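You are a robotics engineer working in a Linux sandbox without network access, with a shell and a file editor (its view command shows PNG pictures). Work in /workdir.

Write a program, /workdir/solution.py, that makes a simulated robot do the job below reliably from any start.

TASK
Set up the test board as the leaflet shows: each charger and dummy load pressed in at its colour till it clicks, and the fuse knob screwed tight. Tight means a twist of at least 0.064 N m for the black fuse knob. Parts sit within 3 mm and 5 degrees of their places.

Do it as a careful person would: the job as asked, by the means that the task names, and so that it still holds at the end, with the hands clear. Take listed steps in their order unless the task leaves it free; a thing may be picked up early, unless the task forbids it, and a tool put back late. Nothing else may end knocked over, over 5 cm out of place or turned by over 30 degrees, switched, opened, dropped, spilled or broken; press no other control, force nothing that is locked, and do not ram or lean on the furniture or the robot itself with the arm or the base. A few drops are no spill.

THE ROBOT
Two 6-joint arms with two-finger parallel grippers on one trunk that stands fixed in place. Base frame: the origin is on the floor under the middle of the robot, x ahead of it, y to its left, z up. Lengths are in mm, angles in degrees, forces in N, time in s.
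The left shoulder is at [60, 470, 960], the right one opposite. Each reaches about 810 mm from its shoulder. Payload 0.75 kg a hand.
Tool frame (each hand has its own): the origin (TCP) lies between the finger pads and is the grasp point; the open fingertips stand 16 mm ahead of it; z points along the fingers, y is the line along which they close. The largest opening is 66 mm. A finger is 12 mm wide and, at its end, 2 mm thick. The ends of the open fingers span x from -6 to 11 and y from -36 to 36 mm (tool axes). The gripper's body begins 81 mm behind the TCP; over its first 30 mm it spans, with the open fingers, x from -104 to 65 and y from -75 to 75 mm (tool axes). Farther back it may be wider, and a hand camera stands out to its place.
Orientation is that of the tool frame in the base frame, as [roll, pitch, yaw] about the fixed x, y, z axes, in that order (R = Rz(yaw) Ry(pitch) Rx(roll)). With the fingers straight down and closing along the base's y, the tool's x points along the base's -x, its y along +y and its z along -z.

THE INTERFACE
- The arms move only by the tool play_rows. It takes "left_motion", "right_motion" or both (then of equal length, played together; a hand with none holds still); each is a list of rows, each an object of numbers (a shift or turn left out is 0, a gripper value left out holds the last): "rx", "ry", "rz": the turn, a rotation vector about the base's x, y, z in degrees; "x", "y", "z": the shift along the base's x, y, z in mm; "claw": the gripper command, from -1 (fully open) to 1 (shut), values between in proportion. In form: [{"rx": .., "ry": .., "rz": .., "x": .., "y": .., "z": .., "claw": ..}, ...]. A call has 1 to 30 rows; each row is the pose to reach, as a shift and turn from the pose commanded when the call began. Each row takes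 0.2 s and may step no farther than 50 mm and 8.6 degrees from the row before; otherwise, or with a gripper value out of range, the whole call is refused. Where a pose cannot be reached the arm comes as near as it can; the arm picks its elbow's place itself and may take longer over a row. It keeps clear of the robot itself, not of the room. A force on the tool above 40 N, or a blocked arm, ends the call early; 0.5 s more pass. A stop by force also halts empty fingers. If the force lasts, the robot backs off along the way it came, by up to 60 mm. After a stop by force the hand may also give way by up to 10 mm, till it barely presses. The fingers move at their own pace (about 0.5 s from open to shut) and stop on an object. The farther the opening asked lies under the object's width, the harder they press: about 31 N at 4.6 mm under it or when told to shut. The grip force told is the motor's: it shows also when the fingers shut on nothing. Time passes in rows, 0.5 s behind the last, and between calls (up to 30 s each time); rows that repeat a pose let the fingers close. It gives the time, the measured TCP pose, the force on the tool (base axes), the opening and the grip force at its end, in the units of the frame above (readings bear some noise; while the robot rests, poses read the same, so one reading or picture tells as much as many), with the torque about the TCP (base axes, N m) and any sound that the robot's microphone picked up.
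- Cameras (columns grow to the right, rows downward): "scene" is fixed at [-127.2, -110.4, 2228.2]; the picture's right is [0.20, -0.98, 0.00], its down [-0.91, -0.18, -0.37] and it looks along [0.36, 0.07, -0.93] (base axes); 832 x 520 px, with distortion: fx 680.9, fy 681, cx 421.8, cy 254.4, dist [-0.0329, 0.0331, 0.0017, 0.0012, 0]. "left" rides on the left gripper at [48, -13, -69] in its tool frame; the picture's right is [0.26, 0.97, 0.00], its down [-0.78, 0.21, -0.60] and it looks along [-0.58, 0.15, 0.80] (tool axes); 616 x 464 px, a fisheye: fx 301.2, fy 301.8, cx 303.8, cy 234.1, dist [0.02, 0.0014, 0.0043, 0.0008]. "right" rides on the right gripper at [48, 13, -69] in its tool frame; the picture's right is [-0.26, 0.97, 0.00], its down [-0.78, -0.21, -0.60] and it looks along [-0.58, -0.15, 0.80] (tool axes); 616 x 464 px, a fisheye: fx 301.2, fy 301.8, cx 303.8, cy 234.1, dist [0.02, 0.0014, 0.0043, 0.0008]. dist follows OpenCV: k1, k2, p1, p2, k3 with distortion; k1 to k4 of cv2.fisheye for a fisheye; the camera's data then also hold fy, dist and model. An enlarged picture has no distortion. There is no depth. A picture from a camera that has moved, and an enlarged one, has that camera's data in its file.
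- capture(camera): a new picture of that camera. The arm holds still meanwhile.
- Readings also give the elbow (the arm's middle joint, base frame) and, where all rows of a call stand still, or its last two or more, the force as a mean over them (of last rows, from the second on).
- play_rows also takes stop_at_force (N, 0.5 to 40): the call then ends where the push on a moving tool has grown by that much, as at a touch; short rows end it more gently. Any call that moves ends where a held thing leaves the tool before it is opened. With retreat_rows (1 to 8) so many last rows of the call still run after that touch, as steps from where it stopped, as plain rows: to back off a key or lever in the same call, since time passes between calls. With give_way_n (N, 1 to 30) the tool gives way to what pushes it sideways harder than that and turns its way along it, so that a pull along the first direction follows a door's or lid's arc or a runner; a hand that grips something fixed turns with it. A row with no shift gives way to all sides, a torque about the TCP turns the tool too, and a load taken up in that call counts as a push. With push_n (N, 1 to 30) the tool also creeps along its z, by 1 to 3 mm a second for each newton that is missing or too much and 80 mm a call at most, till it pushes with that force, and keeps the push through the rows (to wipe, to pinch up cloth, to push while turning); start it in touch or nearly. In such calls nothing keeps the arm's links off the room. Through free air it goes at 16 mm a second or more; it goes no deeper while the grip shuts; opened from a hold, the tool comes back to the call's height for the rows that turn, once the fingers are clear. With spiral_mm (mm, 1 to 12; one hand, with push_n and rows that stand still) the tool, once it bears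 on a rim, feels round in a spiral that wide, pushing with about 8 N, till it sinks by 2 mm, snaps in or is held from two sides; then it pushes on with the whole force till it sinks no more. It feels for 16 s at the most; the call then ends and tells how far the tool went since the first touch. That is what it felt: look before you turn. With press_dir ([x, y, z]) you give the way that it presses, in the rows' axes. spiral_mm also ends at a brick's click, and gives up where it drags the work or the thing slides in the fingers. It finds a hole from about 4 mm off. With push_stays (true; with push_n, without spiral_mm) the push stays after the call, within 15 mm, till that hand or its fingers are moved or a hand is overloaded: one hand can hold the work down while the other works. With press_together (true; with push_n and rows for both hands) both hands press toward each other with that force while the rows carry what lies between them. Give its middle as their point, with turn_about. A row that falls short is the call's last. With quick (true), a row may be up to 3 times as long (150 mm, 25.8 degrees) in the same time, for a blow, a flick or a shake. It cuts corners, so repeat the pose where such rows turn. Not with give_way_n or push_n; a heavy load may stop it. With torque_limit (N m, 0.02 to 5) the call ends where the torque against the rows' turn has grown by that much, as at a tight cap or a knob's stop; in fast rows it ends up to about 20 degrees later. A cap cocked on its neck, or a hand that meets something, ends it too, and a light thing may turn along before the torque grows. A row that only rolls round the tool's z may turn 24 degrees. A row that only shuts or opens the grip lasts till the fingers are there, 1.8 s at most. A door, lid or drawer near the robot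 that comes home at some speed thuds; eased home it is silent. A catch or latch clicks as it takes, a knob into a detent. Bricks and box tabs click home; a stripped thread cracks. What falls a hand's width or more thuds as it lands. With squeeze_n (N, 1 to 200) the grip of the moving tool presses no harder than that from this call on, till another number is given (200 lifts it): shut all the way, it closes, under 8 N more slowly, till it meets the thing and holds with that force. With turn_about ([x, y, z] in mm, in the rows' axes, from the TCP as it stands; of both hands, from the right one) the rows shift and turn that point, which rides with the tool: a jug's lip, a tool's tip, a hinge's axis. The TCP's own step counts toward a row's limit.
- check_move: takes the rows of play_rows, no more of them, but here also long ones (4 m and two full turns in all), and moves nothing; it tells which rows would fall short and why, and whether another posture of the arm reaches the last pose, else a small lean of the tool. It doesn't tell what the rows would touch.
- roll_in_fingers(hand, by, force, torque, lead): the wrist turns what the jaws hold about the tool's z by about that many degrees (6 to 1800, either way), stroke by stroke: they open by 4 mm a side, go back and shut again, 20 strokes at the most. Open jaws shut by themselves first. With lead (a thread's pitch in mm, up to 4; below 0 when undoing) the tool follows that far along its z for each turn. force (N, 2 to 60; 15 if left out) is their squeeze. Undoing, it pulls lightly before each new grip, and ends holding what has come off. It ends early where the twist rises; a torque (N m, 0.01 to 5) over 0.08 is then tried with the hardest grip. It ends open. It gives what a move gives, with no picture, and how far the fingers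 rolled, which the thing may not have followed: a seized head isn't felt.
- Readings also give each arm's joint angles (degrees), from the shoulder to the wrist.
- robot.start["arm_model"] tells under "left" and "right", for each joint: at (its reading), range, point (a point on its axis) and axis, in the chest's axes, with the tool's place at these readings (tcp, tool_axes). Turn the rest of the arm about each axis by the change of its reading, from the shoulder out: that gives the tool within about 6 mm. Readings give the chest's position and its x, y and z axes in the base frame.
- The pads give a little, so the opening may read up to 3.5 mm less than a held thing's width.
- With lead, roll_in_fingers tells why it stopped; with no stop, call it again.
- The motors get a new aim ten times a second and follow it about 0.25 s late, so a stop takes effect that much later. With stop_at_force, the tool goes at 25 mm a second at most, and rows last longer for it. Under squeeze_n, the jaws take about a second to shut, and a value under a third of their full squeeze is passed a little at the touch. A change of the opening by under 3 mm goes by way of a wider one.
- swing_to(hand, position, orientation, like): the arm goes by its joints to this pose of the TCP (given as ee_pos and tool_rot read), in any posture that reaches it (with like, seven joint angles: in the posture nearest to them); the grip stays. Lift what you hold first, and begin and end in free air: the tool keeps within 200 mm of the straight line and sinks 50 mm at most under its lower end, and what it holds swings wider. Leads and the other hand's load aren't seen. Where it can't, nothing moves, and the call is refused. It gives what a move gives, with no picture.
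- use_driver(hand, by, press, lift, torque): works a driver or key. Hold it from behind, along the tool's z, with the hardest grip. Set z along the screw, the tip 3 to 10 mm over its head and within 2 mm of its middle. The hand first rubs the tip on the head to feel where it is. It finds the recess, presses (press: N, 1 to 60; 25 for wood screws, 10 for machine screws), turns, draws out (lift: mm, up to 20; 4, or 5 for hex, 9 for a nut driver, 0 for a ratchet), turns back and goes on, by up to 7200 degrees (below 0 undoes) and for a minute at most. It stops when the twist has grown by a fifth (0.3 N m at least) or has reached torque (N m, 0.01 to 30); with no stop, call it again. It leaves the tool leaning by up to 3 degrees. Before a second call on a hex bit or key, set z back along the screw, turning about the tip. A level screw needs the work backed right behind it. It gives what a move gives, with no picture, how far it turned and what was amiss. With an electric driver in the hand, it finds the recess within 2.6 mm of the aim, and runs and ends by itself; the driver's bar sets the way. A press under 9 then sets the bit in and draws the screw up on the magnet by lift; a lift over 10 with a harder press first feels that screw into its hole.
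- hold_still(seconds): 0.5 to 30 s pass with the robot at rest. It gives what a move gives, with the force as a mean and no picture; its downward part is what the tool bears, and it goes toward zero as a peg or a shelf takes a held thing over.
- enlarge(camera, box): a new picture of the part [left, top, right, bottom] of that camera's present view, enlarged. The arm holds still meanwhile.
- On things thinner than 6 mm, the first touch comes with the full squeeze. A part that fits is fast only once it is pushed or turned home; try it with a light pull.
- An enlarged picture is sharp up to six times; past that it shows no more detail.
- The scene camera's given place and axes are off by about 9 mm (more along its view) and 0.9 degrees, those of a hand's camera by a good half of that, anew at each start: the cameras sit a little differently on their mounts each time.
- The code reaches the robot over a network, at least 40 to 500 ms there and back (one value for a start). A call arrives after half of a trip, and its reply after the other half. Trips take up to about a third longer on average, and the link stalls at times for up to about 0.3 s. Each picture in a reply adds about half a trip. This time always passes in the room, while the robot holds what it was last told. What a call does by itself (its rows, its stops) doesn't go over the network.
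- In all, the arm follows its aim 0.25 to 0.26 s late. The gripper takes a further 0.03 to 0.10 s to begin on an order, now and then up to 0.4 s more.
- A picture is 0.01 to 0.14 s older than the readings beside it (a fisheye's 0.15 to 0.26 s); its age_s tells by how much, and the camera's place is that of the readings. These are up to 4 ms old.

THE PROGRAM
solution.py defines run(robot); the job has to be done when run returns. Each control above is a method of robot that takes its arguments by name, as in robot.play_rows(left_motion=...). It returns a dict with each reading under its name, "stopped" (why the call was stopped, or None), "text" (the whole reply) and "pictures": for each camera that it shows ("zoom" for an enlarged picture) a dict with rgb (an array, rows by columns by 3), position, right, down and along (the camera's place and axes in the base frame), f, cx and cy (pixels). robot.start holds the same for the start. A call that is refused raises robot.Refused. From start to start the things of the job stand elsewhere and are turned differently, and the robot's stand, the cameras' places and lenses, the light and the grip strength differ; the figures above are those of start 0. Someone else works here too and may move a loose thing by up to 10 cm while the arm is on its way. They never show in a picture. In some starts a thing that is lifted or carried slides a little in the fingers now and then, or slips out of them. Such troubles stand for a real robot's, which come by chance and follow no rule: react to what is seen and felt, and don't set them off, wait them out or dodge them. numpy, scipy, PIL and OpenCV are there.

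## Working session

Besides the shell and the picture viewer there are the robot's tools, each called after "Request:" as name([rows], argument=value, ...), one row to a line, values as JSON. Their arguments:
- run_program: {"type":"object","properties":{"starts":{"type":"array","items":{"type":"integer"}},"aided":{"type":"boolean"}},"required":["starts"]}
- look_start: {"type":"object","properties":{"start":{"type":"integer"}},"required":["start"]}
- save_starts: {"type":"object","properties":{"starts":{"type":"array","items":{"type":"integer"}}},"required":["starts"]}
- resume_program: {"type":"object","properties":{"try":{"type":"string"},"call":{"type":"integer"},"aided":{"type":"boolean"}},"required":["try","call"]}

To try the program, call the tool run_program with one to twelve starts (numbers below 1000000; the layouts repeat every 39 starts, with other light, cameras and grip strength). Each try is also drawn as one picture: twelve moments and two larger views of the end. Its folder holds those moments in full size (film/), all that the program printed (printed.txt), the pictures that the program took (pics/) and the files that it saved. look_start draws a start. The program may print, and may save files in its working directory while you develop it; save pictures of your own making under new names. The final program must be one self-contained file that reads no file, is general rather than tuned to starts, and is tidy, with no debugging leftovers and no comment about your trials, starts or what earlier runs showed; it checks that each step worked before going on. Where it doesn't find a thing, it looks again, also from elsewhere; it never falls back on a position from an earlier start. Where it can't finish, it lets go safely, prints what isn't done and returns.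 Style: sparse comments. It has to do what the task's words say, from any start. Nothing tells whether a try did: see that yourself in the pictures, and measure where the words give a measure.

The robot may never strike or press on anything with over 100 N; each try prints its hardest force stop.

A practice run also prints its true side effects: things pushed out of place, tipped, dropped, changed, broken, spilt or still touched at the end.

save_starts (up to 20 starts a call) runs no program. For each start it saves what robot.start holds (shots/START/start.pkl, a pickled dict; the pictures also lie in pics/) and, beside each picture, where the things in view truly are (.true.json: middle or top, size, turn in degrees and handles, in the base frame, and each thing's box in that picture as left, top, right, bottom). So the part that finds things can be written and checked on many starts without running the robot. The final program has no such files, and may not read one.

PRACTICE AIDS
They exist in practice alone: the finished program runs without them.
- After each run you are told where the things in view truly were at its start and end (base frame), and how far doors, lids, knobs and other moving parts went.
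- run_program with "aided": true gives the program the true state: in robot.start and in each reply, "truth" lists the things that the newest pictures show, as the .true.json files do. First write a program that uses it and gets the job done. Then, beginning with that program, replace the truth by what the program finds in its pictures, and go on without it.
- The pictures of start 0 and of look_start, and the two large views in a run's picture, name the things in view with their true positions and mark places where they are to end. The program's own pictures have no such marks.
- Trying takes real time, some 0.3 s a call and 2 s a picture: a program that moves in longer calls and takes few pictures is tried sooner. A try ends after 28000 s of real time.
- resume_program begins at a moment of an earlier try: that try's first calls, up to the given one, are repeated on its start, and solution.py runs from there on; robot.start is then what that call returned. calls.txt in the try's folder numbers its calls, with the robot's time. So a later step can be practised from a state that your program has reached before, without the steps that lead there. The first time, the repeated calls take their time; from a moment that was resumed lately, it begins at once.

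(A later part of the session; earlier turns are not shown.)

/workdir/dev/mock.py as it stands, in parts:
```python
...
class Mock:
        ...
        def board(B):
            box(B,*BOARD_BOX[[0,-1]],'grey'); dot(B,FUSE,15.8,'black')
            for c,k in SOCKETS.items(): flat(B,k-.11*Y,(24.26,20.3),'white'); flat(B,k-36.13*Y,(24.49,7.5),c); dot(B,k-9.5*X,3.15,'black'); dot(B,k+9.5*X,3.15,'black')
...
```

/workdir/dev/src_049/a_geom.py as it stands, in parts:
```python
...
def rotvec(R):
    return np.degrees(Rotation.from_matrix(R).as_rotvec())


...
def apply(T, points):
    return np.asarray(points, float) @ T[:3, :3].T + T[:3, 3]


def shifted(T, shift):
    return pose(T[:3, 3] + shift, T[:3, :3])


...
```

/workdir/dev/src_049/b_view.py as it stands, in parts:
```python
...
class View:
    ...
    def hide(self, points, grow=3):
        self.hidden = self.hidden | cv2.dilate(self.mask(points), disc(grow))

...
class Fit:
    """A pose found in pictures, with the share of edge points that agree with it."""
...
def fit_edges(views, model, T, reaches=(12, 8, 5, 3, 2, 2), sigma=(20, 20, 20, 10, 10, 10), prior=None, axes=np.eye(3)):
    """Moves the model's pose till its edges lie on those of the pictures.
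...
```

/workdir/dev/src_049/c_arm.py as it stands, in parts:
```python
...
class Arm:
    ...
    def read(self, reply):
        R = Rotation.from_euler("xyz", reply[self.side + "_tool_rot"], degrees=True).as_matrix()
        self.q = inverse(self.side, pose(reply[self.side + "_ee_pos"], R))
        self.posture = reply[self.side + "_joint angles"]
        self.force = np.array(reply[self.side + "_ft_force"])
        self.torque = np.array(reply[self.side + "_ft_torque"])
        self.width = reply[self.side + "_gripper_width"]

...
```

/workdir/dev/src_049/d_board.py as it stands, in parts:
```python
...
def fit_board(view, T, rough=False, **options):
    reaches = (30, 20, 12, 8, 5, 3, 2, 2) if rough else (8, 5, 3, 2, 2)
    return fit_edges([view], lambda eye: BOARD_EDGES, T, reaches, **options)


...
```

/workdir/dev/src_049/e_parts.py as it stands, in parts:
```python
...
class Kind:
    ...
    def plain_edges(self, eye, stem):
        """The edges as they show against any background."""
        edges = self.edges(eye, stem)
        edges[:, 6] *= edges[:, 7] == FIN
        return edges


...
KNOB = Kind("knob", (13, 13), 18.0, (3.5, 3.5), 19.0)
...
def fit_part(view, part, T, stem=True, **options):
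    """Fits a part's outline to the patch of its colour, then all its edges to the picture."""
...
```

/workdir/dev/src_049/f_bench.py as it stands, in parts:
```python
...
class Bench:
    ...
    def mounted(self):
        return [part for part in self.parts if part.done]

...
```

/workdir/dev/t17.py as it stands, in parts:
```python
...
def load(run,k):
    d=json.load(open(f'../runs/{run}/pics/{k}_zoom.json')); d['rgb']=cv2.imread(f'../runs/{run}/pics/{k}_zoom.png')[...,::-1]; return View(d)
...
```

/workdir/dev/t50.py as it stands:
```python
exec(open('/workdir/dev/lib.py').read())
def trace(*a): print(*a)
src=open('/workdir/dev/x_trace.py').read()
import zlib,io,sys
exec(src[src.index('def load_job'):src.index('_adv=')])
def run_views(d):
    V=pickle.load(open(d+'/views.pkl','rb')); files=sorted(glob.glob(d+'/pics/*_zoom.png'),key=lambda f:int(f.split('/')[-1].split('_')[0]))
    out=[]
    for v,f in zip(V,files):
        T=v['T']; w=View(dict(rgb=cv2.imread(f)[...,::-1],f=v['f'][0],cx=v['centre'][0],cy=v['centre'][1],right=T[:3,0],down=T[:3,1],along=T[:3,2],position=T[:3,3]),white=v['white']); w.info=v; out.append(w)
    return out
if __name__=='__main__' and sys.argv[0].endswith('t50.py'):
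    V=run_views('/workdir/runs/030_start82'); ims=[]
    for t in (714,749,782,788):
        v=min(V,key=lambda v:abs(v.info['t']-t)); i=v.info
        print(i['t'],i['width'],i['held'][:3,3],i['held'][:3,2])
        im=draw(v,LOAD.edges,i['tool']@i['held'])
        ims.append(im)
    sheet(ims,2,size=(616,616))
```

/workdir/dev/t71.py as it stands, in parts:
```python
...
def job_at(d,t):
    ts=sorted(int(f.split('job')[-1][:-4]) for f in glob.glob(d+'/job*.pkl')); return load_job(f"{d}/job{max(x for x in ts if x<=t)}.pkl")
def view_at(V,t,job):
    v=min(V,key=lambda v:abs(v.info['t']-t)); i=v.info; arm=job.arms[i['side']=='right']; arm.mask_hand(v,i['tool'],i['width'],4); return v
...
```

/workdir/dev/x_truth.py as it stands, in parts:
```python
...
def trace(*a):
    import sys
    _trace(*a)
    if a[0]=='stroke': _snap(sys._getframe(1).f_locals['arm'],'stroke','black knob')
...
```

```bash
cd /workdir/dev; cat src/a_geom.py src/b_view.py src/d_board.py
```

```text
"""Sets up the charger test board: chargers first, then dummy loads, then the fuse knob."""
import contextlib
import copy
import itertools
from dataclasses import dataclass

import cv2
import numpy as np
from scipy import ndimage
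from scipy.optimize import least_squares
from scipy.spatial.transform import Rotation

X, Y, Z = np.eye(3)
TABLE = 750.0
COLOURS = ("red", "white", "blue", "yellow", "green")
SIDES = {"left": 1, "right": -1}


class Trouble(Exception):
    """A step did not work and may be tried again."""


class NoWay(Trouble):
    """An arm has not moved, for want of a clear way."""


# ---------------------------------------------------------------- geometry

def rot(vector):
    return Rotation.from_rotvec(np.radians(vector)).as_matrix()


def rotvec(R):
    return np.degrees(Rotation.from_matrix(R).as_rotvec())


def pose(p=(0, 0, 0), R=np.eye(3)):
    T = np.eye(4)
    T[:3, :3], T[:3, 3] = R, p
    return T


def flat_pose(x, y, z, yaw):
    return pose((x, y, z), rot(Z * yaw))


def inv(T):
    return pose(-T[:3, :3].T @ T[:3, 3], T[:3, :3].T)


def apply(T, points):
    return np.asarray(points, float) @ T[:3, :3].T + T[:3, 3]


def shifted(T, shift):
    return pose(T[:3, 3] + shift, T[:3, :3])


def turned(T, vector, about):
    R = rot(vector)
    return pose(about + R @ (T[:3, 3] - about), R @ T[:3, :3])


def norm(v):
    return np.linalg.norm(v, axis=-1)


def unit(v):
    return v / np.maximum(norm(v), 1e-9)[..., None]


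def heading(v):
    return np.degrees(np.arctan2(v[..., 1], v[..., 0]))


def wrap(angle):
    return (angle + 180) % 360 - 180


def angle_between(a, b):
    return np.degrees(np.arccos(np.clip(unit(a) @ unit(b), -1, 1)))


def turn_onto(a, b):
    """The smallest rotation vector that takes direction a to b."""
    return unit(np.cross(a, b)) * angle_between(a, b)


def gap(A, B):
    """Distance and angle between two poses."""
    return norm(A[:3, 3] - B[:3, 3]), 2 * np.degrees(np.arcsin(min(np.linalg.norm(A[:3, :3] - B[:3, :3]) / 8 ** 0.5, 1)))


def corners(low, high):
    return np.array(list(itertools.product(*zip(low, high))), float)


# ---------------------------------------------------------------- pictures and edge fitting

class View:
    """A picture with its camera; T takes camera coordinates to the base frame."""

    def __init__(self, picture, T=None, white=None):
        self.rgb = np.ascontiguousarray(picture["rgb"])
        self.size = np.array(self.rgb.shape[1::-1])
        self.f = np.array([picture["f"], picture.get("fy", picture["f"])], float)
        self.centre = np.array([picture["cx"], picture["cy"]], float)
        self.dist = None if picture.get("dist") is None else np.array(picture["dist"])
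        self.fisheye = picture.get("model") == "fisheye"
        axes = np.array([picture["right"], picture["down"], picture["along"]]).T
        self.T = pose(picture["position"], Rotation.from_matrix(axes).as_matrix()) if T is None else T
        self.white, self.blurred, self.masks, self.ignored = white, {}, None, {}
        self.hidden = np.zeros(self.rgb.shape[:2], np.uint8)

    @property
    def eye(self):
        return self.T[:3, 3]

    def project(self, points):
        c = (np.asarray(points, float) - self.eye) @ self.T[:3, :3]
        xy = c[..., :2] / np.maximum(c[..., 2:], 1.0)
        if self.dist is not None:
            k, r = self.dist, np.maximum(norm(xy), 1e-9)[..., None]
            if self.fisheye:
                t = np.arctan(r)
                xy = xy / r * t * (1 + k[0] * t ** 2 + k[1] * t ** 4 + k[2] * t ** 6 + k[3] * t ** 8)
            else:
                r = np.minimum(r, 1.2)
                xy = xy * (1 + k[0] * r ** 2 + k[1] * r ** 4 + 2 * (xy @ k[[3, 2]])[..., None]) + r ** 2 * k[[3, 2]]
        return xy * self.f + self.centre

    def ray(self, pixel):
        """The direction of a pixel of an enlarged picture."""
        return unit(self.T[:3, :3] @ np.append((np.asarray(pixel) - self.centre) / self.f, 1))

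    def on_level(self, pixel, z):
        ray = self.ray(pixel)
        return self.eye + ray * (z - self.eye[2]) / ray[2]

    def scale(self, point):
        """Pixels per millimetre at a point."""
        return self.f[0] / max((point - self.eye) @ self.T[:3, 2], 10)

    @property
    def bench_scale(self):
        return self.scale(self.on_level(self.size / 2, TABLE))

    def inside(self, pixels, margin=2):
        return np.all((pixels >= margin) & (pixels <= self.size - 1 - margin), axis=-1)

    def image(self, sigma):
        if sigma not in self.blurred:
            self.blurred[sigma] = cv2.GaussianBlur(self.rgb.astype(np.float32), (0, 0), sigma)
        return self.blurred[sigma]

    def material(self, name):
        if self.masks is None:
            self.masks = colour_maps(self.image(1.0), self.white)
        return self.masks[name]

    def stencil(self, name):
        """The same view, showing nothing but one material."""
        other = copy.copy(self)
        other.rgb, other.blurred = np.dstack([cv2.medianBlur(self.material(name) * np.uint8(100), 3)] * 3), {}
        return other

    def unhidden(self):
        other = copy.copy(self)
        other.hidden = np.zeros_like(self.hidden)
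        return other

    def outline(self, points):
        return cv2.convexHull(np.clip(self.project(points), -3e4, 3e4).astype(np.float32))[:, 0]

    def mask(self, points):
        """The pixels covered by the convex hull of the points."""
        out, points = np.zeros_like(self.hidden), points[(points - self.eye) @ self.T[:3, 2] > 4]
        if len(points) > 2:
            cv2.fillConvexPoly(out, np.round(self.outline(points) * 8).astype(np.int32), 1, shift=3)
        return out

    def hide(self, points, grow=3):
        self.hidden = self.hidden | cv2.dilate(self.mask(points), disc(grow))

    def free(self, pixels):
        index = np.clip(np.round(pixels).astype(int), 0, self.size - 1)
        return self.inside(pixels) & (self.hidden[index[..., 1], index[..., 0]] == 0)


def disc(radius):
    steps = np.arange(-int(radius), int(radius) + 1)
    return (np.hypot(*np.meshgrid(steps, steps)) <= radius + 0.45).astype(np.uint8)


def sample(image, pixels):
    pixels = np.asarray(pixels, np.float32)
    return cv2.remap(image, pixels[..., 0], pixels[..., 1], cv2.INTER_LINEAR, borderMode=cv2.BORDER_REPLICATE)


# An edge is an array of rows: point, tangent, sense, group. Seen from outside, the sense is
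# +1 where the left of the tangent is brighter, -1 where it is darker, and 0 where either may be.

def edge(points, tangents, sense=0, group=0):
    points = np.asarray(points, float)
    rest = np.broadcast_to([sense, group], (len(points), 2))
    return np.hstack([points, unit(np.broadcast_to(tangents, points.shape).astype(float)), rest])


def line(a, b, step, sense=0, group=0):
    a, b = np.array(a, float), np.array(b, float)
    n = max(2, int(norm(b - a) / step))
    return edge(a + (np.arange(n)[:, None] + 0.5) / n * (b - a), b - a, sense, group)


def circle(centre, radius, n, sense=0, group=0):
    t = np.arange(n) * 2 * np.pi / n
    out = np.stack([np.cos(t), np.sin(t), 0 * t], 1)
    return edge(np.array(centre) + radius * out, np.cross(Z, out), sense, group)


def rectangle(centre, half, corner, step, sense=0, group=0):
    ends = np.array(centre) + np.array([(-1, -1, 0), (1, -1, 0), (1, 1, 0), (-1, 1, 0)]) * (*half, 0)
    return np.vstack([line(a + unit(b - a) * corner, b - unit(b - a) * corner, step, sense, group)
                      for a, b in zip(ends, np.roll(ends, -1, 0))])


def measure(view, edges, T, reach):
    """Looks across each edge point for the nearest strong step in the picture."""
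    points = apply(T, edges[:, :3])
    pixels = view.project(points)
    along = view.project(points + 0.1 * edges[:, 3:6] @ T[:3, :3].T) - pixels
    normals = unit(along)[:, ::-1] * (1, -1)
    seen = view.free(pixels) & (norm(along) > 1e-3) & ((points - view.eye) @ view.T[:3, 2] > 10)
    edges, pixels, normals, along = edges[seen], pixels[seen], normals[seen], unit(along[seen])
    if len(edges) < 3:
        return edges[:0], pixels[:0], normals[:0], np.zeros(0)
    offsets = np.arange(-np.ceil(reach) - 2, np.ceil(reach) + 3)
    across = pixels[:, None] + offsets[:, None] * normals[:, None]
    image = view.image(0.8 if reach < 6 else 1.5)
    profile = sum(sample(image, across + k * along[:, None]) for k in (-1.5, 0, 1.5)) / 3
    step = (profile[:, 2:] - profile[:, :-2]) / 2
    size = norm(step)
    size = np.where(edges[:, 6:7] * step.sum(2) < 0, 0, size) * view.free(across[:, 1:-1])
    offsets = offsets[1:-1]
    peaks = (size[:, 1:-1] >= size[:, :-2]) & (size[:, 1:-1] > size[:, 2:])
    merit = peaks * np.sqrt(size[:, 1:-1]) * np.exp(-0.5 * (offsets[1:-1] / reach) ** 2)
    i, k = np.arange(len(edges)), merit.argmax(1) + 1
    before, top, after = size[i, k - 1], size[i, k], size[i, k + 1]
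    offset = offsets[k] + np.clip(0.5 * (before - after) / np.minimum(before - 2 * top + after, -1e-6), -1, 1)
    strength = np.where(merit.max(1) > 0, top, 0)
    return edges, pixels + offset[:, None] * normals, normals, strength


class Fit:
    """A pose found in pictures, with the share of edge points that agree with it."""

    def __init__(self, T, hits):
        self.T, self.hits = T, hits
        self.count = int(hits.sum())
        self.share = self.count / max(len(hits), 1)

    def merit(self):
        return self.count * self.share

    def support(self):
        return 1.5 * self.count - 0.5 * len(self.hits)


def fit_edges(views, model, T, reaches=(12, 8, 5, 3, 2, 2), sigma=(20, 20, 20, 10, 10, 10), prior=None, axes=np.eye(3)):
    """Moves the model's pose till its edges lie on those of the pictures.

    model(eye) gives the edges seen from a point of the model's frame. sigma tells how far the pose
    may differ from the prior, as shifts along and turns about the given axes."""
    prior = T if prior is None else prior
    basis = np.kron(np.eye(2), axes.T) / np.array(sigma, float)[:, None]
    for reach in reaches:
        found = [measure(v, model(apply(inv(T), v.eye)), T, reach) for v in views]
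        strength = np.concatenate([m[3] for m in found])
        trust = np.clip((strength - 0.8) / 3, 0, 1)
        if len(trust) < 6:
            return Fit(T, np.zeros(1, bool))
        for width in (1.2, 0.8, 0.6):
            J, miss = [], []
            for view, (edges, targets, normals, _) in zip(views, found):
                points = apply(T, edges[:, :3])
                pixels = view.project(points)
                slope = np.stack([((view.project(points + 0.05 * a) - pixels) * normals).sum(1) for a in np.eye(3)], 1) / 0.05
                J.append(np.hstack([slope, np.radians(np.cross(points - T[:3, 3], slope))]))
                miss.append(((targets - pixels) * normals).sum(1))
            J, miss = np.vstack(J), np.concatenate(miss)
            weight = trust * np.clip(1 - (miss / (width * reach + 0.4)) ** 2, 0, 1) ** 2 / (0.7 + 0.3 * reach) ** 2
            back = np.r_[prior[:3, 3] - T[:3, 3], rotvec(prior[:3, :3] @ T[:3, :3].T)]
            H = J.T @ (J * weight[:, None]) + basis.T @ basis
            step = np.linalg.solve(H, J.T @ (weight * miss) + basis.T @ basis @ back)
            T = pose(T[:3, 3] + step[:3], rot(step[3:]) @ T[:3, :3])
    return Fit(T, (np.abs(miss - J @ step) < 1.3) & (trust > 0.15))


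# ---------------------------------------------------------------- colours

def tints(rgb):
    """Warmth, coolness and lightness as logarithms, so that shade changes only the last."""
    logs = np.log(rgb + 3.0)
    return np.stack([logs[..., 0] - logs[..., 1], logs[..., 2] - logs[..., 1], logs[..., 1]], -1)


def guess_white(rgb):
    """How white would look in a picture, judged from the wood of the bench."""
    t = tints(rgb.reshape(-1, 3))
    wood = t[(t[:, 0] > 0.15) & (t[:, 0] < 0.6) & (t[:, 1] < -0.7) & (t[:, 2] > 3.3)]
    warm, _, light = np.median(wood, 0) if len(wood) > 1500 else (0.3, 0, 4.4)
    return np.array([warm - 0.45, 0.12, light + 0.55])


def colour_maps(rgb, white):
    """Masks of the materials on the bench."""
    warm, cool, light = np.moveaxis(tints(rgb) - (guess_white(rgb) if white is None else white), -1, 0)
    neutral = (np.abs(warm) < 0.3) & (cool > -0.16) & (cool < 0.35)
    return {"red": (warm > 0.8) & (cool > -0.6),
            "green": (warm < -0.12) & (cool < -0.25),
            "blue": (warm < 0.5) & (cool > np.where(warm < -0.25, 0.3, 0.4)),
            "yellow": (warm < 0.32) & (warm > -0.05) & (cool < -0.72),
            "white": neutral & (light > np.where(cool - warm < 0.16, -1.05, -0.4)),
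            "grey": neutral & (cool - warm >= 0.16) & (light > -1.5) & (light <= -0.4),
            "black": (light < -1.15) & (np.abs(warm) < 0.35) & (cool > -0.4) & (cool < 0.4),
            "bench": (warm >= 0.32) & (warm < 0.8) & (cool < -0.72),
            "block": (warm > 0.1) & (warm < 0.4) & (cool > -0.55) & (cool < -0.16) & (light > -1.3)}


class TopView:
    """A view laid flat on a level, as a grid over the base frame's x (rows) and y (columns)."""

    def __init__(self, view, z, low, high, cell):
        self.low, self.cell = np.array(low, float), cell
        x, y = np.meshgrid(*(np.arange(a, b, cell) for a, b in zip(low, high)), indexing="ij")
        self.points = np.stack([x, y, 0 * x + z], -1)
        pixels = view.project(self.points)
        self.seen = view.free(pixels) & ((self.points - view.eye) @ view.T[:3, 2] > 10)
        self.rgb = sample(view.image(0.6), pixels)
        self.maps = {name: m & self.seen for name, m in colour_maps(self.rgb, view.white).items()}

    def matches(self, paint, radius, yaws, keep):
        """The best places (x, y, yaw) for a flat pattern; paint(x, y) gives each material's weights."""
        n = int(radius / self.cell)
        x, y = np.meshgrid(*[np.arange(-n, n + 1) * self.cell] * 2, indexing="ij")
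        scores = []
        for c, s in zip(np.cos(np.radians(yaws)), np.sin(np.radians(yaws))):
            pattern = paint(c * x + s * y, c * y - s * x)
            scores.append(sum(cv2.filter2D(self.maps[name].astype(np.float32), -1, weights.astype(np.float32),
                                           borderType=cv2.BORDER_CONSTANT) for name, weights in pattern.items()))
        scores, found = np.array(scores), []
        for _ in range(keep):
            k, i, j = np.unravel_index(scores.argmax(), scores.shape)
            found.append((np.r_[self.points[i, j, :2], yaws[k]], scores[k, i, j]))
            m = int(25 / self.cell)
            scores[np.abs(wrap(yaws - yaws[k])) < 15, max(i - m, 0):i + m, max(j - m, 0):j + m] = -1
        return found


# ---------------------------------------------------------------- the board

BOARD_HALF, BOARD_TOP = np.array([189.8, 55.0]), TABLE + 45
SOCKETS = {colour: np.array([-150.0 + 60 * i, 10, 0]) for i, colour in enumerate(COLOURS)}
FUSE = np.array([153.0, 10, 0])
BOARD_BOX = corners((*-BOARD_HALF, -45), (*BOARD_HALF, 0))
BOARD_EDGES = np.vstack(
    [rectangle((0, 0, 0), BOARD_HALF, 3, 6), circle(FUSE - 0.1, 15.8, 30, -1) * (1, 1, 0, 1, 1, 1, 1, 1)]
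    + [part for s in SOCKETS.values() for part in (
        rectangle(s - 0.11 * Y, (24.26, 20.3), 6, 3, 1), rectangle(s - 36.13 * Y, (24.49, 7.5), 2.5, 3),
        circle(s - 9.5 * X, 3.15, 10, -1), circle(s + 9.5 * X, 3.15, 10, -1))])


def board_pose(place):
    place = np.asarray(place, float)
    T = np.zeros(place.shape[:-1] + (4, 4))
    T[..., :3, :3], T[..., :2, 3], T[..., 2:, 3] = spin(2, place[..., 2]), place[..., :2], (BOARD_TOP, 1)
    return T


def place_of(T):
    return np.r_[T[:2, 3], heading(T[:3, 0])]


def paint_board(x, y):
    pattern = {c: (np.abs(x - s[0]) < 24) & (np.abs(y + 26) < 7.5) for c, s in SOCKETS.items()}
    pattern["white"] = pattern["white"] | np.any([(np.abs(x - s[0]) < 24) & (np.abs(y - 10) < 20) for s in SOCKETS.values()], 0)
    pattern["grey"] = (np.abs(x) < BOARD_HALF[0]) & (np.abs(y) < BOARD_HALF[1]) & ~np.any(list(pattern.values()), 0)
    return {name: m / m.sum() * (0.25 if name in ("white", "grey") else 0.125) for name, m in pattern.items()}


def fit_board(view, T, rough=False, **options):
    reaches = (30, 20, 12, 8, 5, 3, 2, 2) if rough else (8, 5, 3, 2, 2)
    return fit_edges([view], lambda eye: BOARD_EDGES, T, reaches, **options)


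def white_of(view, T):
    """How white looks in a view, taken from the plates of the sockets."""
    pixels = view.project(apply(T, np.vstack([rectangle(s, (21, 17), 3, 6)[:, :3] for s in SOCKETS.values()])))
    return np.median(tints(sample(view.image(1.0), pixels[view.free(pixels)][None])[0]), 0)


def search_board(view, near=None, **options):
    """The best fit of the board anywhere on the bench, or around a place where it should be."""
    if near is None:
        top, yaws = TopView(view, BOARD_TOP, (100, -500), (950, 600), 4.0), np.arange(0, 360, 4.0)
    else:
        top, yaws = TopView(view, BOARD_TOP, near[:2] - 320, near[:2] + 320, 4.0), near[2] + np.arange(-42, 43, 3.0)
    fits = [fit_board(view, board_pose(place), True, **options) for place, _ in top.matches(paint_board, 200, yaws, 3)]
    return max(fits, key=Fit.merit)


def calibrate(arms, sightings, place):
    """Fits the arms' errors to sightings (view, board in the camera's frame); returns the board's place."""
    def misses(x):
        B, out = board_pose(place + x[:3]), [x[:3] / (20, 20, 1.2)]
        for arm, own in zip(arms, x[3:].reshape(-1, 14)):
            out.append(own / (2, 0.5, 0.5, 3, 3, 3, 5, 5, 5, 0.4, 0.4, 0.4, 0.6, 0.6))
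            arm.offset, arm.mount = own[:6], pose(own[6:9], rot(own[9:12]))
            arm.stand = turned(np.eye(4), np.r_[own[12:], 0], shoulder(arm.side))
        for view, seen in sightings:
            found = view.arm.tool_at(view.q) @ view.told @ view.arm.mount @ seen
            out.append(np.r_[(found[:3, 3] - B[:3, 3]) / 0.3, rotvec(found[:3, :3] @ B[:3, :3].T) / 0.1])
        return np.concatenate(out)
    best = least_squares(misses, np.zeros(3 + 14 * len(arms)), loss="soft_l1", f_scale=2.0).x
    misses(best)
    return place + best[:3]
```

```bash
cd /workdir/dev; cat > t114.py <<'EOF'
exec(open('/workdir/dev/t71.py').read().split("if sys.argv[0]")[0])
import re
for d in sorted(x for g in sys.argv[1:] for x in glob.glob('/workdir/runs/'+g)):
    L=open(d+'/trace.txt').read().splitlines(); V=run_views(d); P=pickle.load(open(d+'/plays.pkl','rb'))
    ks=[i for i,l in enumerate(L) if re.match(r'\d+ knob ',l)]
    for i in ks[:6]:
        t=int(L[i].split()[0]); job=job_at(d,t); b=job.bench; v=view_at(V,t,job); knob=b.parts[-1]; knob.T=b.board@knob.seat; arm=job.arms[v.info['side']=='right']
        for o in b.mounted():
            if o is not knob: v.hide(apply(o.T,o.kind.body),8)
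        fit=max((fit_part(v,knob,shifted(knob.T,Z*r),False,sigma=(2,2,2,1,1,1)) for r in (0,4)),key=Fit.merit)
        u=copy.copy(v); u.hide(apply(knob.T,KNOB.body*(1,1,1.25)),2)
        fb=max((fit_board(u,shifted(b.board,(x,y,0)),prior=b.board,sigma=(4,4,3,0.6,0.6,0.6)) for x in (-4,0,4) for y in (-4,0,4)),key=Fit.merit)
        K=fb.T@knob.seat
        f2=max((fit_edges([v],lambda e:KNOB.plain_edges(e,False),shifted(K,Z*r),(5,3,2,2),(.7,.7,1.5,1,1,1)) for r in (0,2,4)),key=Fit.merit)
        S=[r for r in P if r['t']>t and r['who'][0]=='tighten'][:4]; W=[l.split()[3] for l in L[i:] if ' stroke ' in l and 'TRUTH' not in l][:4]
        print(d[-3:],t,arm.side,'knob %.2f'%fit.share,(fit.T-knob.T)[:3,3].round(1),'board %.2f %d'%(fb.share,fb.count),(K-knob.T)[:3,3].round(1),rotvec(fb.T[:3,:3]@b.board[:3,:3].T).round(1),'knob2 %.2f'%f2.share,(f2.T-K)[:3,3].round(1),W)
EOF
python3 t114.py '048*' '049*' 2>&1 | cut -c1-220
```

```text
242 886 left knob 0.80 [-0.6  0.2  2.8] board 0.92 117 [-0.4  0.2 -0.6] [0.  0.1 0.1] knob2 0.79 [-0.2  0.   3.7] ['25.20', '24.70', '25.00', '25.00']
242 975 left knob 0.75 [-0.7  0.7 -0.3] board 1.00 122 [-0.6  0.5 -0.6] [0.  0.1 0.2] knob2 0.83 [-0.1 -0.5 -1.1] ['24.70', '24.70', '24.70', '24.70']
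242 1010 left knob 0.79 [-0.4  1.  -0.3] board 0.98 119 [-0.1  0.8 -0.3] [-0.1  0.   0.4] knob2 0.82 [-0.  -0.3 -0.8] ['24.80', '24.80', '24.80', '24.90']
242 1039 left knob 0.88 [-0.9  1.  -1.4] board 0.98 123 [-0.8  1.5  0. ] [0.1 0.1 0.4] knob2 0.90 [-0.1 -0.5 -1.4] ['24.50', '24.50', '24.50', '24.50']
242 1069 left knob 0.81 [-0.9  1.1 -1.3] board 0.98 117 [-0.9  1.5 -0.3] [0.  0.1 0.4] knob2 0.80 [-0.  -0.4 -0.8] ['24.30', '24.30', '24.30', '24.30']
260 830 right knob 0.82 [ 1.1 -0.9  3.1] board 0.98 87 [ 1.  -0.7 -0.2] [-0.   0.4 -0. ] knob2 0.84 [ 0.  -0.2  3.3] ['24.70', '24.70', '24.80', '24.80']
260 927 right knob 0.77 [ 1.4 -1.1 -1. ] board 0.99 85 [ 1.3 -0.7 -0.1] [-0.   0.4  0. ] knob2 0.80 [ 0.1 -0.4 -0.8] ['24.90', '24.90', '24.90', '24.90']
260 960 right knob 0.77 [ 1.4 -1.2 -0.9] board 0.98 84 [ 1.2 -0.7 -0.3] [-0.1  0.4 -0. ] knob2 0.76 [ 0.2 -0.5 -0.8] ['25.10', '25.10', '25.10', '25.10']
260 989 right knob 0.77 [ 1.4 -1.4 -1.1] board 0.99 85 [ 1.1 -0.8 -0. ] [-0.   0.4  0.1] knob2 0.74 [ 0.2 -0.3 -0.4] ['24.50', '24.40', '24.50', '24.40']
260 1017 right knob 0.75 [ 1.4 -1.2 -1.8] board 0.99 86 [ 1.2 -0.8 -1. ] [-0.1  0.4  0.3] knob2 0.75 [ 0.1 -0.4 -0.8] ['24.50', '24.50', '24.50', '24.40']
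263 729 right knob 0.82 [0.2 0.9 2.8] board 0.99 106 [-0.5  1.   0.4] [-0.1 -0.1  0. ] knob2 0.81 [0.4 0.1 2.8] ['24.90', '25.00', '25.00', '25.00']
263 804 right knob 0.76 [-0.4  0.5 -0.7] board 0.99 104 [-0.8  0.6  0.4] [-0.1 -0.1  0. ] knob2 0.73 [ 0.3  0.1 -1.2] ['25.20', '25.20', '25.20', '25.30']
263 832 right knob 0.77 [ 0.3  1.1 -1.3] board 1.00 105 [-0.4  1.2  0.4] [-0.  -0.1  0.1] knob2 0.74 [ 0.4 -0.  -1.4] ['24.70', '24.70', '24.70', '24.70']
263 859 right knob 0.79 [-0.1  0.8 -0.8] board 1.00 106 [-0.6  1.   0.3] [-0.1 -0.1  0. ] knob2 0.75 [ 0.2  0.  -1. ] ['24.70', '24.70', '24.70', '24.70']
263 885 right knob 0.76 [-0.   0.7 -1.2] board 1.00 107 [-0.7  0.9  0.4] [-0.  -0.1  0. ] knob2 0.70 [ 0.4 -0.  -1.4] ['24.40', '24.40', '24.40', '24.40']
268 955 left knob 0.79 [-0.1  0.3  1.9] board 0.97 108 [-0.3  0.4 -0.8] [-0.3 -0.2 -0.1] knob2 0.80 [ 0.2 -0.   2.8] ['24.80', '25.10', '24.90', '24.90']
268 1077 left knob 0.69 [-1.1  0.5  4.7] board 0.98 117 [-0.3  0.6 -0.8] [-0.4 -0.1 -0.1] knob2 0.70 [ 0.3 -0.1 -1.4] ['24.40', '24.80', '24.70', '24.70']
268 1095 left knob 0.67 [ 0.9  0.3 -2.4] board 0.99 108 [-0.1  0.9 -0.7] [-0.3 -0.1 -0.1] knob2 0.72 [ 0.2 -0.2 -1.1] ['24.80', '24.70', '24.70', '24.70']
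268 1126 left knob 0.78 [ 1.3  0.3 -3.6] board 0.99 106 [-0.1  0.9 -0.6] [-0.3 -0.1 -0.1] knob2 0.71 [ 0.1 -0.1 -0.9] ['24.60', '24.60', '24.60', '24.60']
268 1156 left knob 0.68 [ 0.5  0.5 -1.9] board 0.99 105 [-0.4  1.1 -0.9] [-0.3 -0.1  0.2] knob2 0.76 [ 0.2 -0.2 -1.2] ['24.50', '24.50', '24.50', '24.50']
268 1186 left knob 0.68 [ 0.7  0.2 -2.2] board 0.99 108 [-0.3  0.8 -0.7] [-0.3 -0.1 -0.1] knob2 0.77 [ 0.2 -0.2 -1.1] ['24.30', '24.40', '24.40', '24.40']
270 787 left knob 0.80 [ 0.6 -0.8  2.6] board 1.00 96 [ 0.3 -0.6 -0. ] [-0.2 -0.2 -0. ] knob2 0.79 [ 0.3 -0.   3.1] ['24.90', '25.00', '25.00', '24.90']
270 858 left knob 0.77 [ 0.7 -0.2 -1. ] board 1.00 95 [0.6 0.1 0.2] [-0.2 -0.1 -0.1] knob2 0.77 [ 0.2 -0.3 -1.3] ['24.90', '24.90', '24.90', '24.90']
270 887 left knob 0.78 [ 0.7 -0.  -1.1] board 1.00 95 [0.6 0.2 0.1] [-0.2 -0.1 -0.2] knob2 0.76 [ 0.2 -0.3 -1.3] ['24.30', '24.80', '24.80', '24.80']
270 915 left knob 0.74 [ 1.1  0.7 -1. ] board 1.00 94 [1.  1.  0.2] [-0.3 -0.1 -0.4] knob2 0.77 [-0.   0.1 -0.4] ['24.70', '24.70', '24.70', '24.70']
270 944 left knob 0.45 [-1.6  0.6  6.3] board 0.99 92 [1.4 1.8 0.2] [-0.3 -0.1 -0.5] knob2 0.77 [ 0.1 -0.3 -1.3] ['22.20', '21.70', '21.70', '22.50']
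271 854 right knob 0.84 [ 0.6 -0.2  2.5] board 1.00 108 [ 0.2 -0.   0.1] [ 0.1  0.  -0. ] knob2 0.84 [ 0.2 -0.1  2.7] ['25.10', '25.00', '24.80', '24.80']
271 931 right knob 0.78 [ 1.  -0.3 -1.8] board 1.00 106 [ 0.5 -0.  -0.2] [ 0.1 -0.   0. ] knob2 0.78 [ 0.4 -0.2 -1.6] ['24.70', '24.70', '24.70', '24.70']
271 960 right knob 0.81 [ 0.8 -0.6 -1.7] board 1.00 110 [ 0.3 -0.3  0. ] [ 0.  0. -0.] knob2 0.81 [ 0.4 -0.2 -1.6] ['24.80', '24.80', '24.80', '24.80']
271 993 right knob 0.78 [ 0.7 -0.6 -1.9] board 1.00 108 [ 0.2 -0.3 -0.2] [0.1 0.  0. ] knob2 0.75 [ 0.4 -0.2 -1.5] ['23.90', '24.30', '24.20', '24.30']
271 1023 right knob 0.80 [ 0.7 -0.7 -1.6] board 1.00 107 [ 0.3 -0.4  0. ] [ 0.1 -0.   0. ] knob2 0.78 [ 0.4 -0.3 -1.6] ['24.20', '24.00', '24.50', '24.40']
272 877 left knob 0.86 [ 0.9 -0.5  3. ] board 1.00 120 [ 0.7 -0.4  0.2] [-0.1 -0.   0. ] knob2 0.83 [ 0.2 -0.1  2.9] ['25.10', '24.90', '24.90', '24.90']
272 974 left knob 0.82 [ 0.8 -0.3 -1.3] board 1.00 125 [ 0.5 -0.2  0.1] [-0.2  0.1  0.1] knob2 0.83 [ 0.3 -0.1 -1.3] ['24.80', '24.80', '24.80', '24.80']
272 1004 left knob 0.81 [ 1.2 -0.4 -1.1] board 1.00 123 [ 0.8 -0.4  0.2] [-0.2  0.1  0.1] knob2 0.82 [ 0.3 -0.  -1.3] ['24.50', '24.50', '24.50', '24.50']
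272 1035 left knob 0.81 [ 1.1 -0.4 -1. ] board 1.00 125 [ 0.8 -0.3  0.4] [-0.2  0.1  0.2] knob2 0.81 [ 0.3 -0.1 -1.3] ['24.30', '24.30', '24.30', '24.30']
272 1062 left knob 0.83 [ 0.9 -0.2 -1.3] board 1.00 122 [ 0.6 -0.2  0. ] [-0.2  0.1  0. ] knob2 0.83 [ 0.3 -0.1 -1.3] ['24.20', '24.20', '24.20', '24.20']
273 843 right knob 0.81 [ 0.5 -0.5  1.8] board 1.00 108 [ 0.3 -0.9 -0.6] [0.1 0.  0. ] knob2 0.82 [0.1 0.4 2.6] ['25.00', '24.90', '24.90', '25.00']
273 922 right knob 0.79 [ 0.7 -0.9 -1.3] board 1.00 108 [ 0.5 -0.9 -0.6] [0. 0. 0.] knob2 0.79 [ 0.1 -0.  -0.7] ['24.50', '24.60', '24.60', '24.60']
273 958 right knob 0.79 [ 0.6 -0.8 -1.3] board 1.00 107 [ 0.4 -0.8 -0.5] [ 0.   0.1 -0. ] knob2 0.77 [ 0.2 -0.  -0.8] ['24.60', '24.60', '24.60', '24.60']
273 991 right knob 0.76 [ 0.6 -0.9 -0.7] board 1.00 108 [ 0.5 -0.8 -0.5] [-0.   0.1 -0. ] knob2 0.77 [ 0.1 -0.  -0.5] ['24.80', '24.80', '24.80', '24.80']
273 1022 right knob 0.75 [ 0.4 -0.7 -0.9] board 1.00 107 [ 0.3 -0.8 -0.3] [ 0.   0.1 -0. ] knob2 0.75 [ 0.2  0.  -0.5] ['24.10', '24.10', '24.10', '24.20']
277 773 right knob 0.49 [0.2 0.8 2.9] board 0.99 92 [-2.7 -1.2 -0.7] [0.  0.3 0.3] knob2 0.78 [ 0.1 -0.1  4. ] ['24.20', '23.00', '24.20', '23.40']
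277 887 right knob 0.57 [0.  1.8 7.4] board 0.99 82 [-3.  -1.1 -1.2] [-0.1  0.3  0.3] knob2 0.77 [ 0.2 -0.6 -0.2] ['22.90', '23.60', '24.90', '24.90']
277 918 right knob 0.59 [-1.6  0.9  7.3] board 0.98 82 [-4.8 -3.7 -4.1] [-0.5  0.7  0.3] knob2 0.73 [ 0.2 -0.7 -0.7] ['23.60', '24.90', '24.90', '24.90']
277 948 right knob 0.58 [-1.2  1.8  6.2] board 0.99 83 [-3.9 -1.6 -2.8] [-0.   0.4  0.4] knob2 0.76 [ 0.3 -0.7 -0.7] ['24.90', '24.90', '24.90', '23.30']
277 970 right knob 0.60 [-2.6 -0.5  3.6] board 0.97 77 [-5.6 -3.3 -3.7] [-0.3  0.5  0.5] knob2 0.75 [ 0.1 -0.7 -1.4] ['24.90', '24.90', '24.90', '23.30']
281 944 left knob 0.82 [-0.8  0.4  2.5] board 1.00 113 [-0.7  0.4 -0.9] [ 0.1  0.1 -0.1] knob2 0.83 [-0.1  0.   3.9] ['24.80', '24.70', '25.10', '25.10']
291 888 right knob 0.87 [ 0.2 -1.   3.4] board 0.99 85 [ 0.2 -0.9 -0.1] [-0.2  0.2 -0.1] knob2 0.87 [-0.1 -0.7  1.6] ['24.90', '25.00', '25.00', '25.00']
294 736 right knob 0.82 [ 1.  -0.1  2.2] board 1.00 100 [0.3 0.2 0.1] [ 0.  -0.1 -0. ] knob2 0.82 [ 0.4 -0.   2.5] ['24.90', '25.10', '25.10', '24.70']
299 945 right knob 0.81 [ 0.4 -1.6  0.9] board 0.99 93 [ 0.1 -0.2 -0.5] [0.  0.3 0.1] knob2 0.81 [ 0.  -0.2  3.4] ['24.70', '24.70', '24.70', '24.80']
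302 753 left knob 0.86 [-0.5 -1.4  2.3] board 0.99 106 [-0.9 -1.2 -0.2] [-0.4 -0.1 -0.1] knob2 0.84 [ 0.3 -0.1  2.7] ['24.90', '24.90', '25.00', '24.90']
307 684 left knob 0.84 [ 1.3 -0.7  1.9] board 1.00 102 [ 1.  -0.8 -0.9] [-0.6 -0.5  0.1] knob2 0.82 [0.2 0.  2.8] ['24.90', '24.80', '24.80', '25.00']
311 848 left knob 0.83 [ 0.3 -0.3  2.3] board 1.00 112 [-0.  -0.2 -0.4] [-0.3 -0.1  0. ] knob2 0.82 [ 0.2 -0.1  2.9] ['25.00', '25.00', '24.90', '25.00']
```

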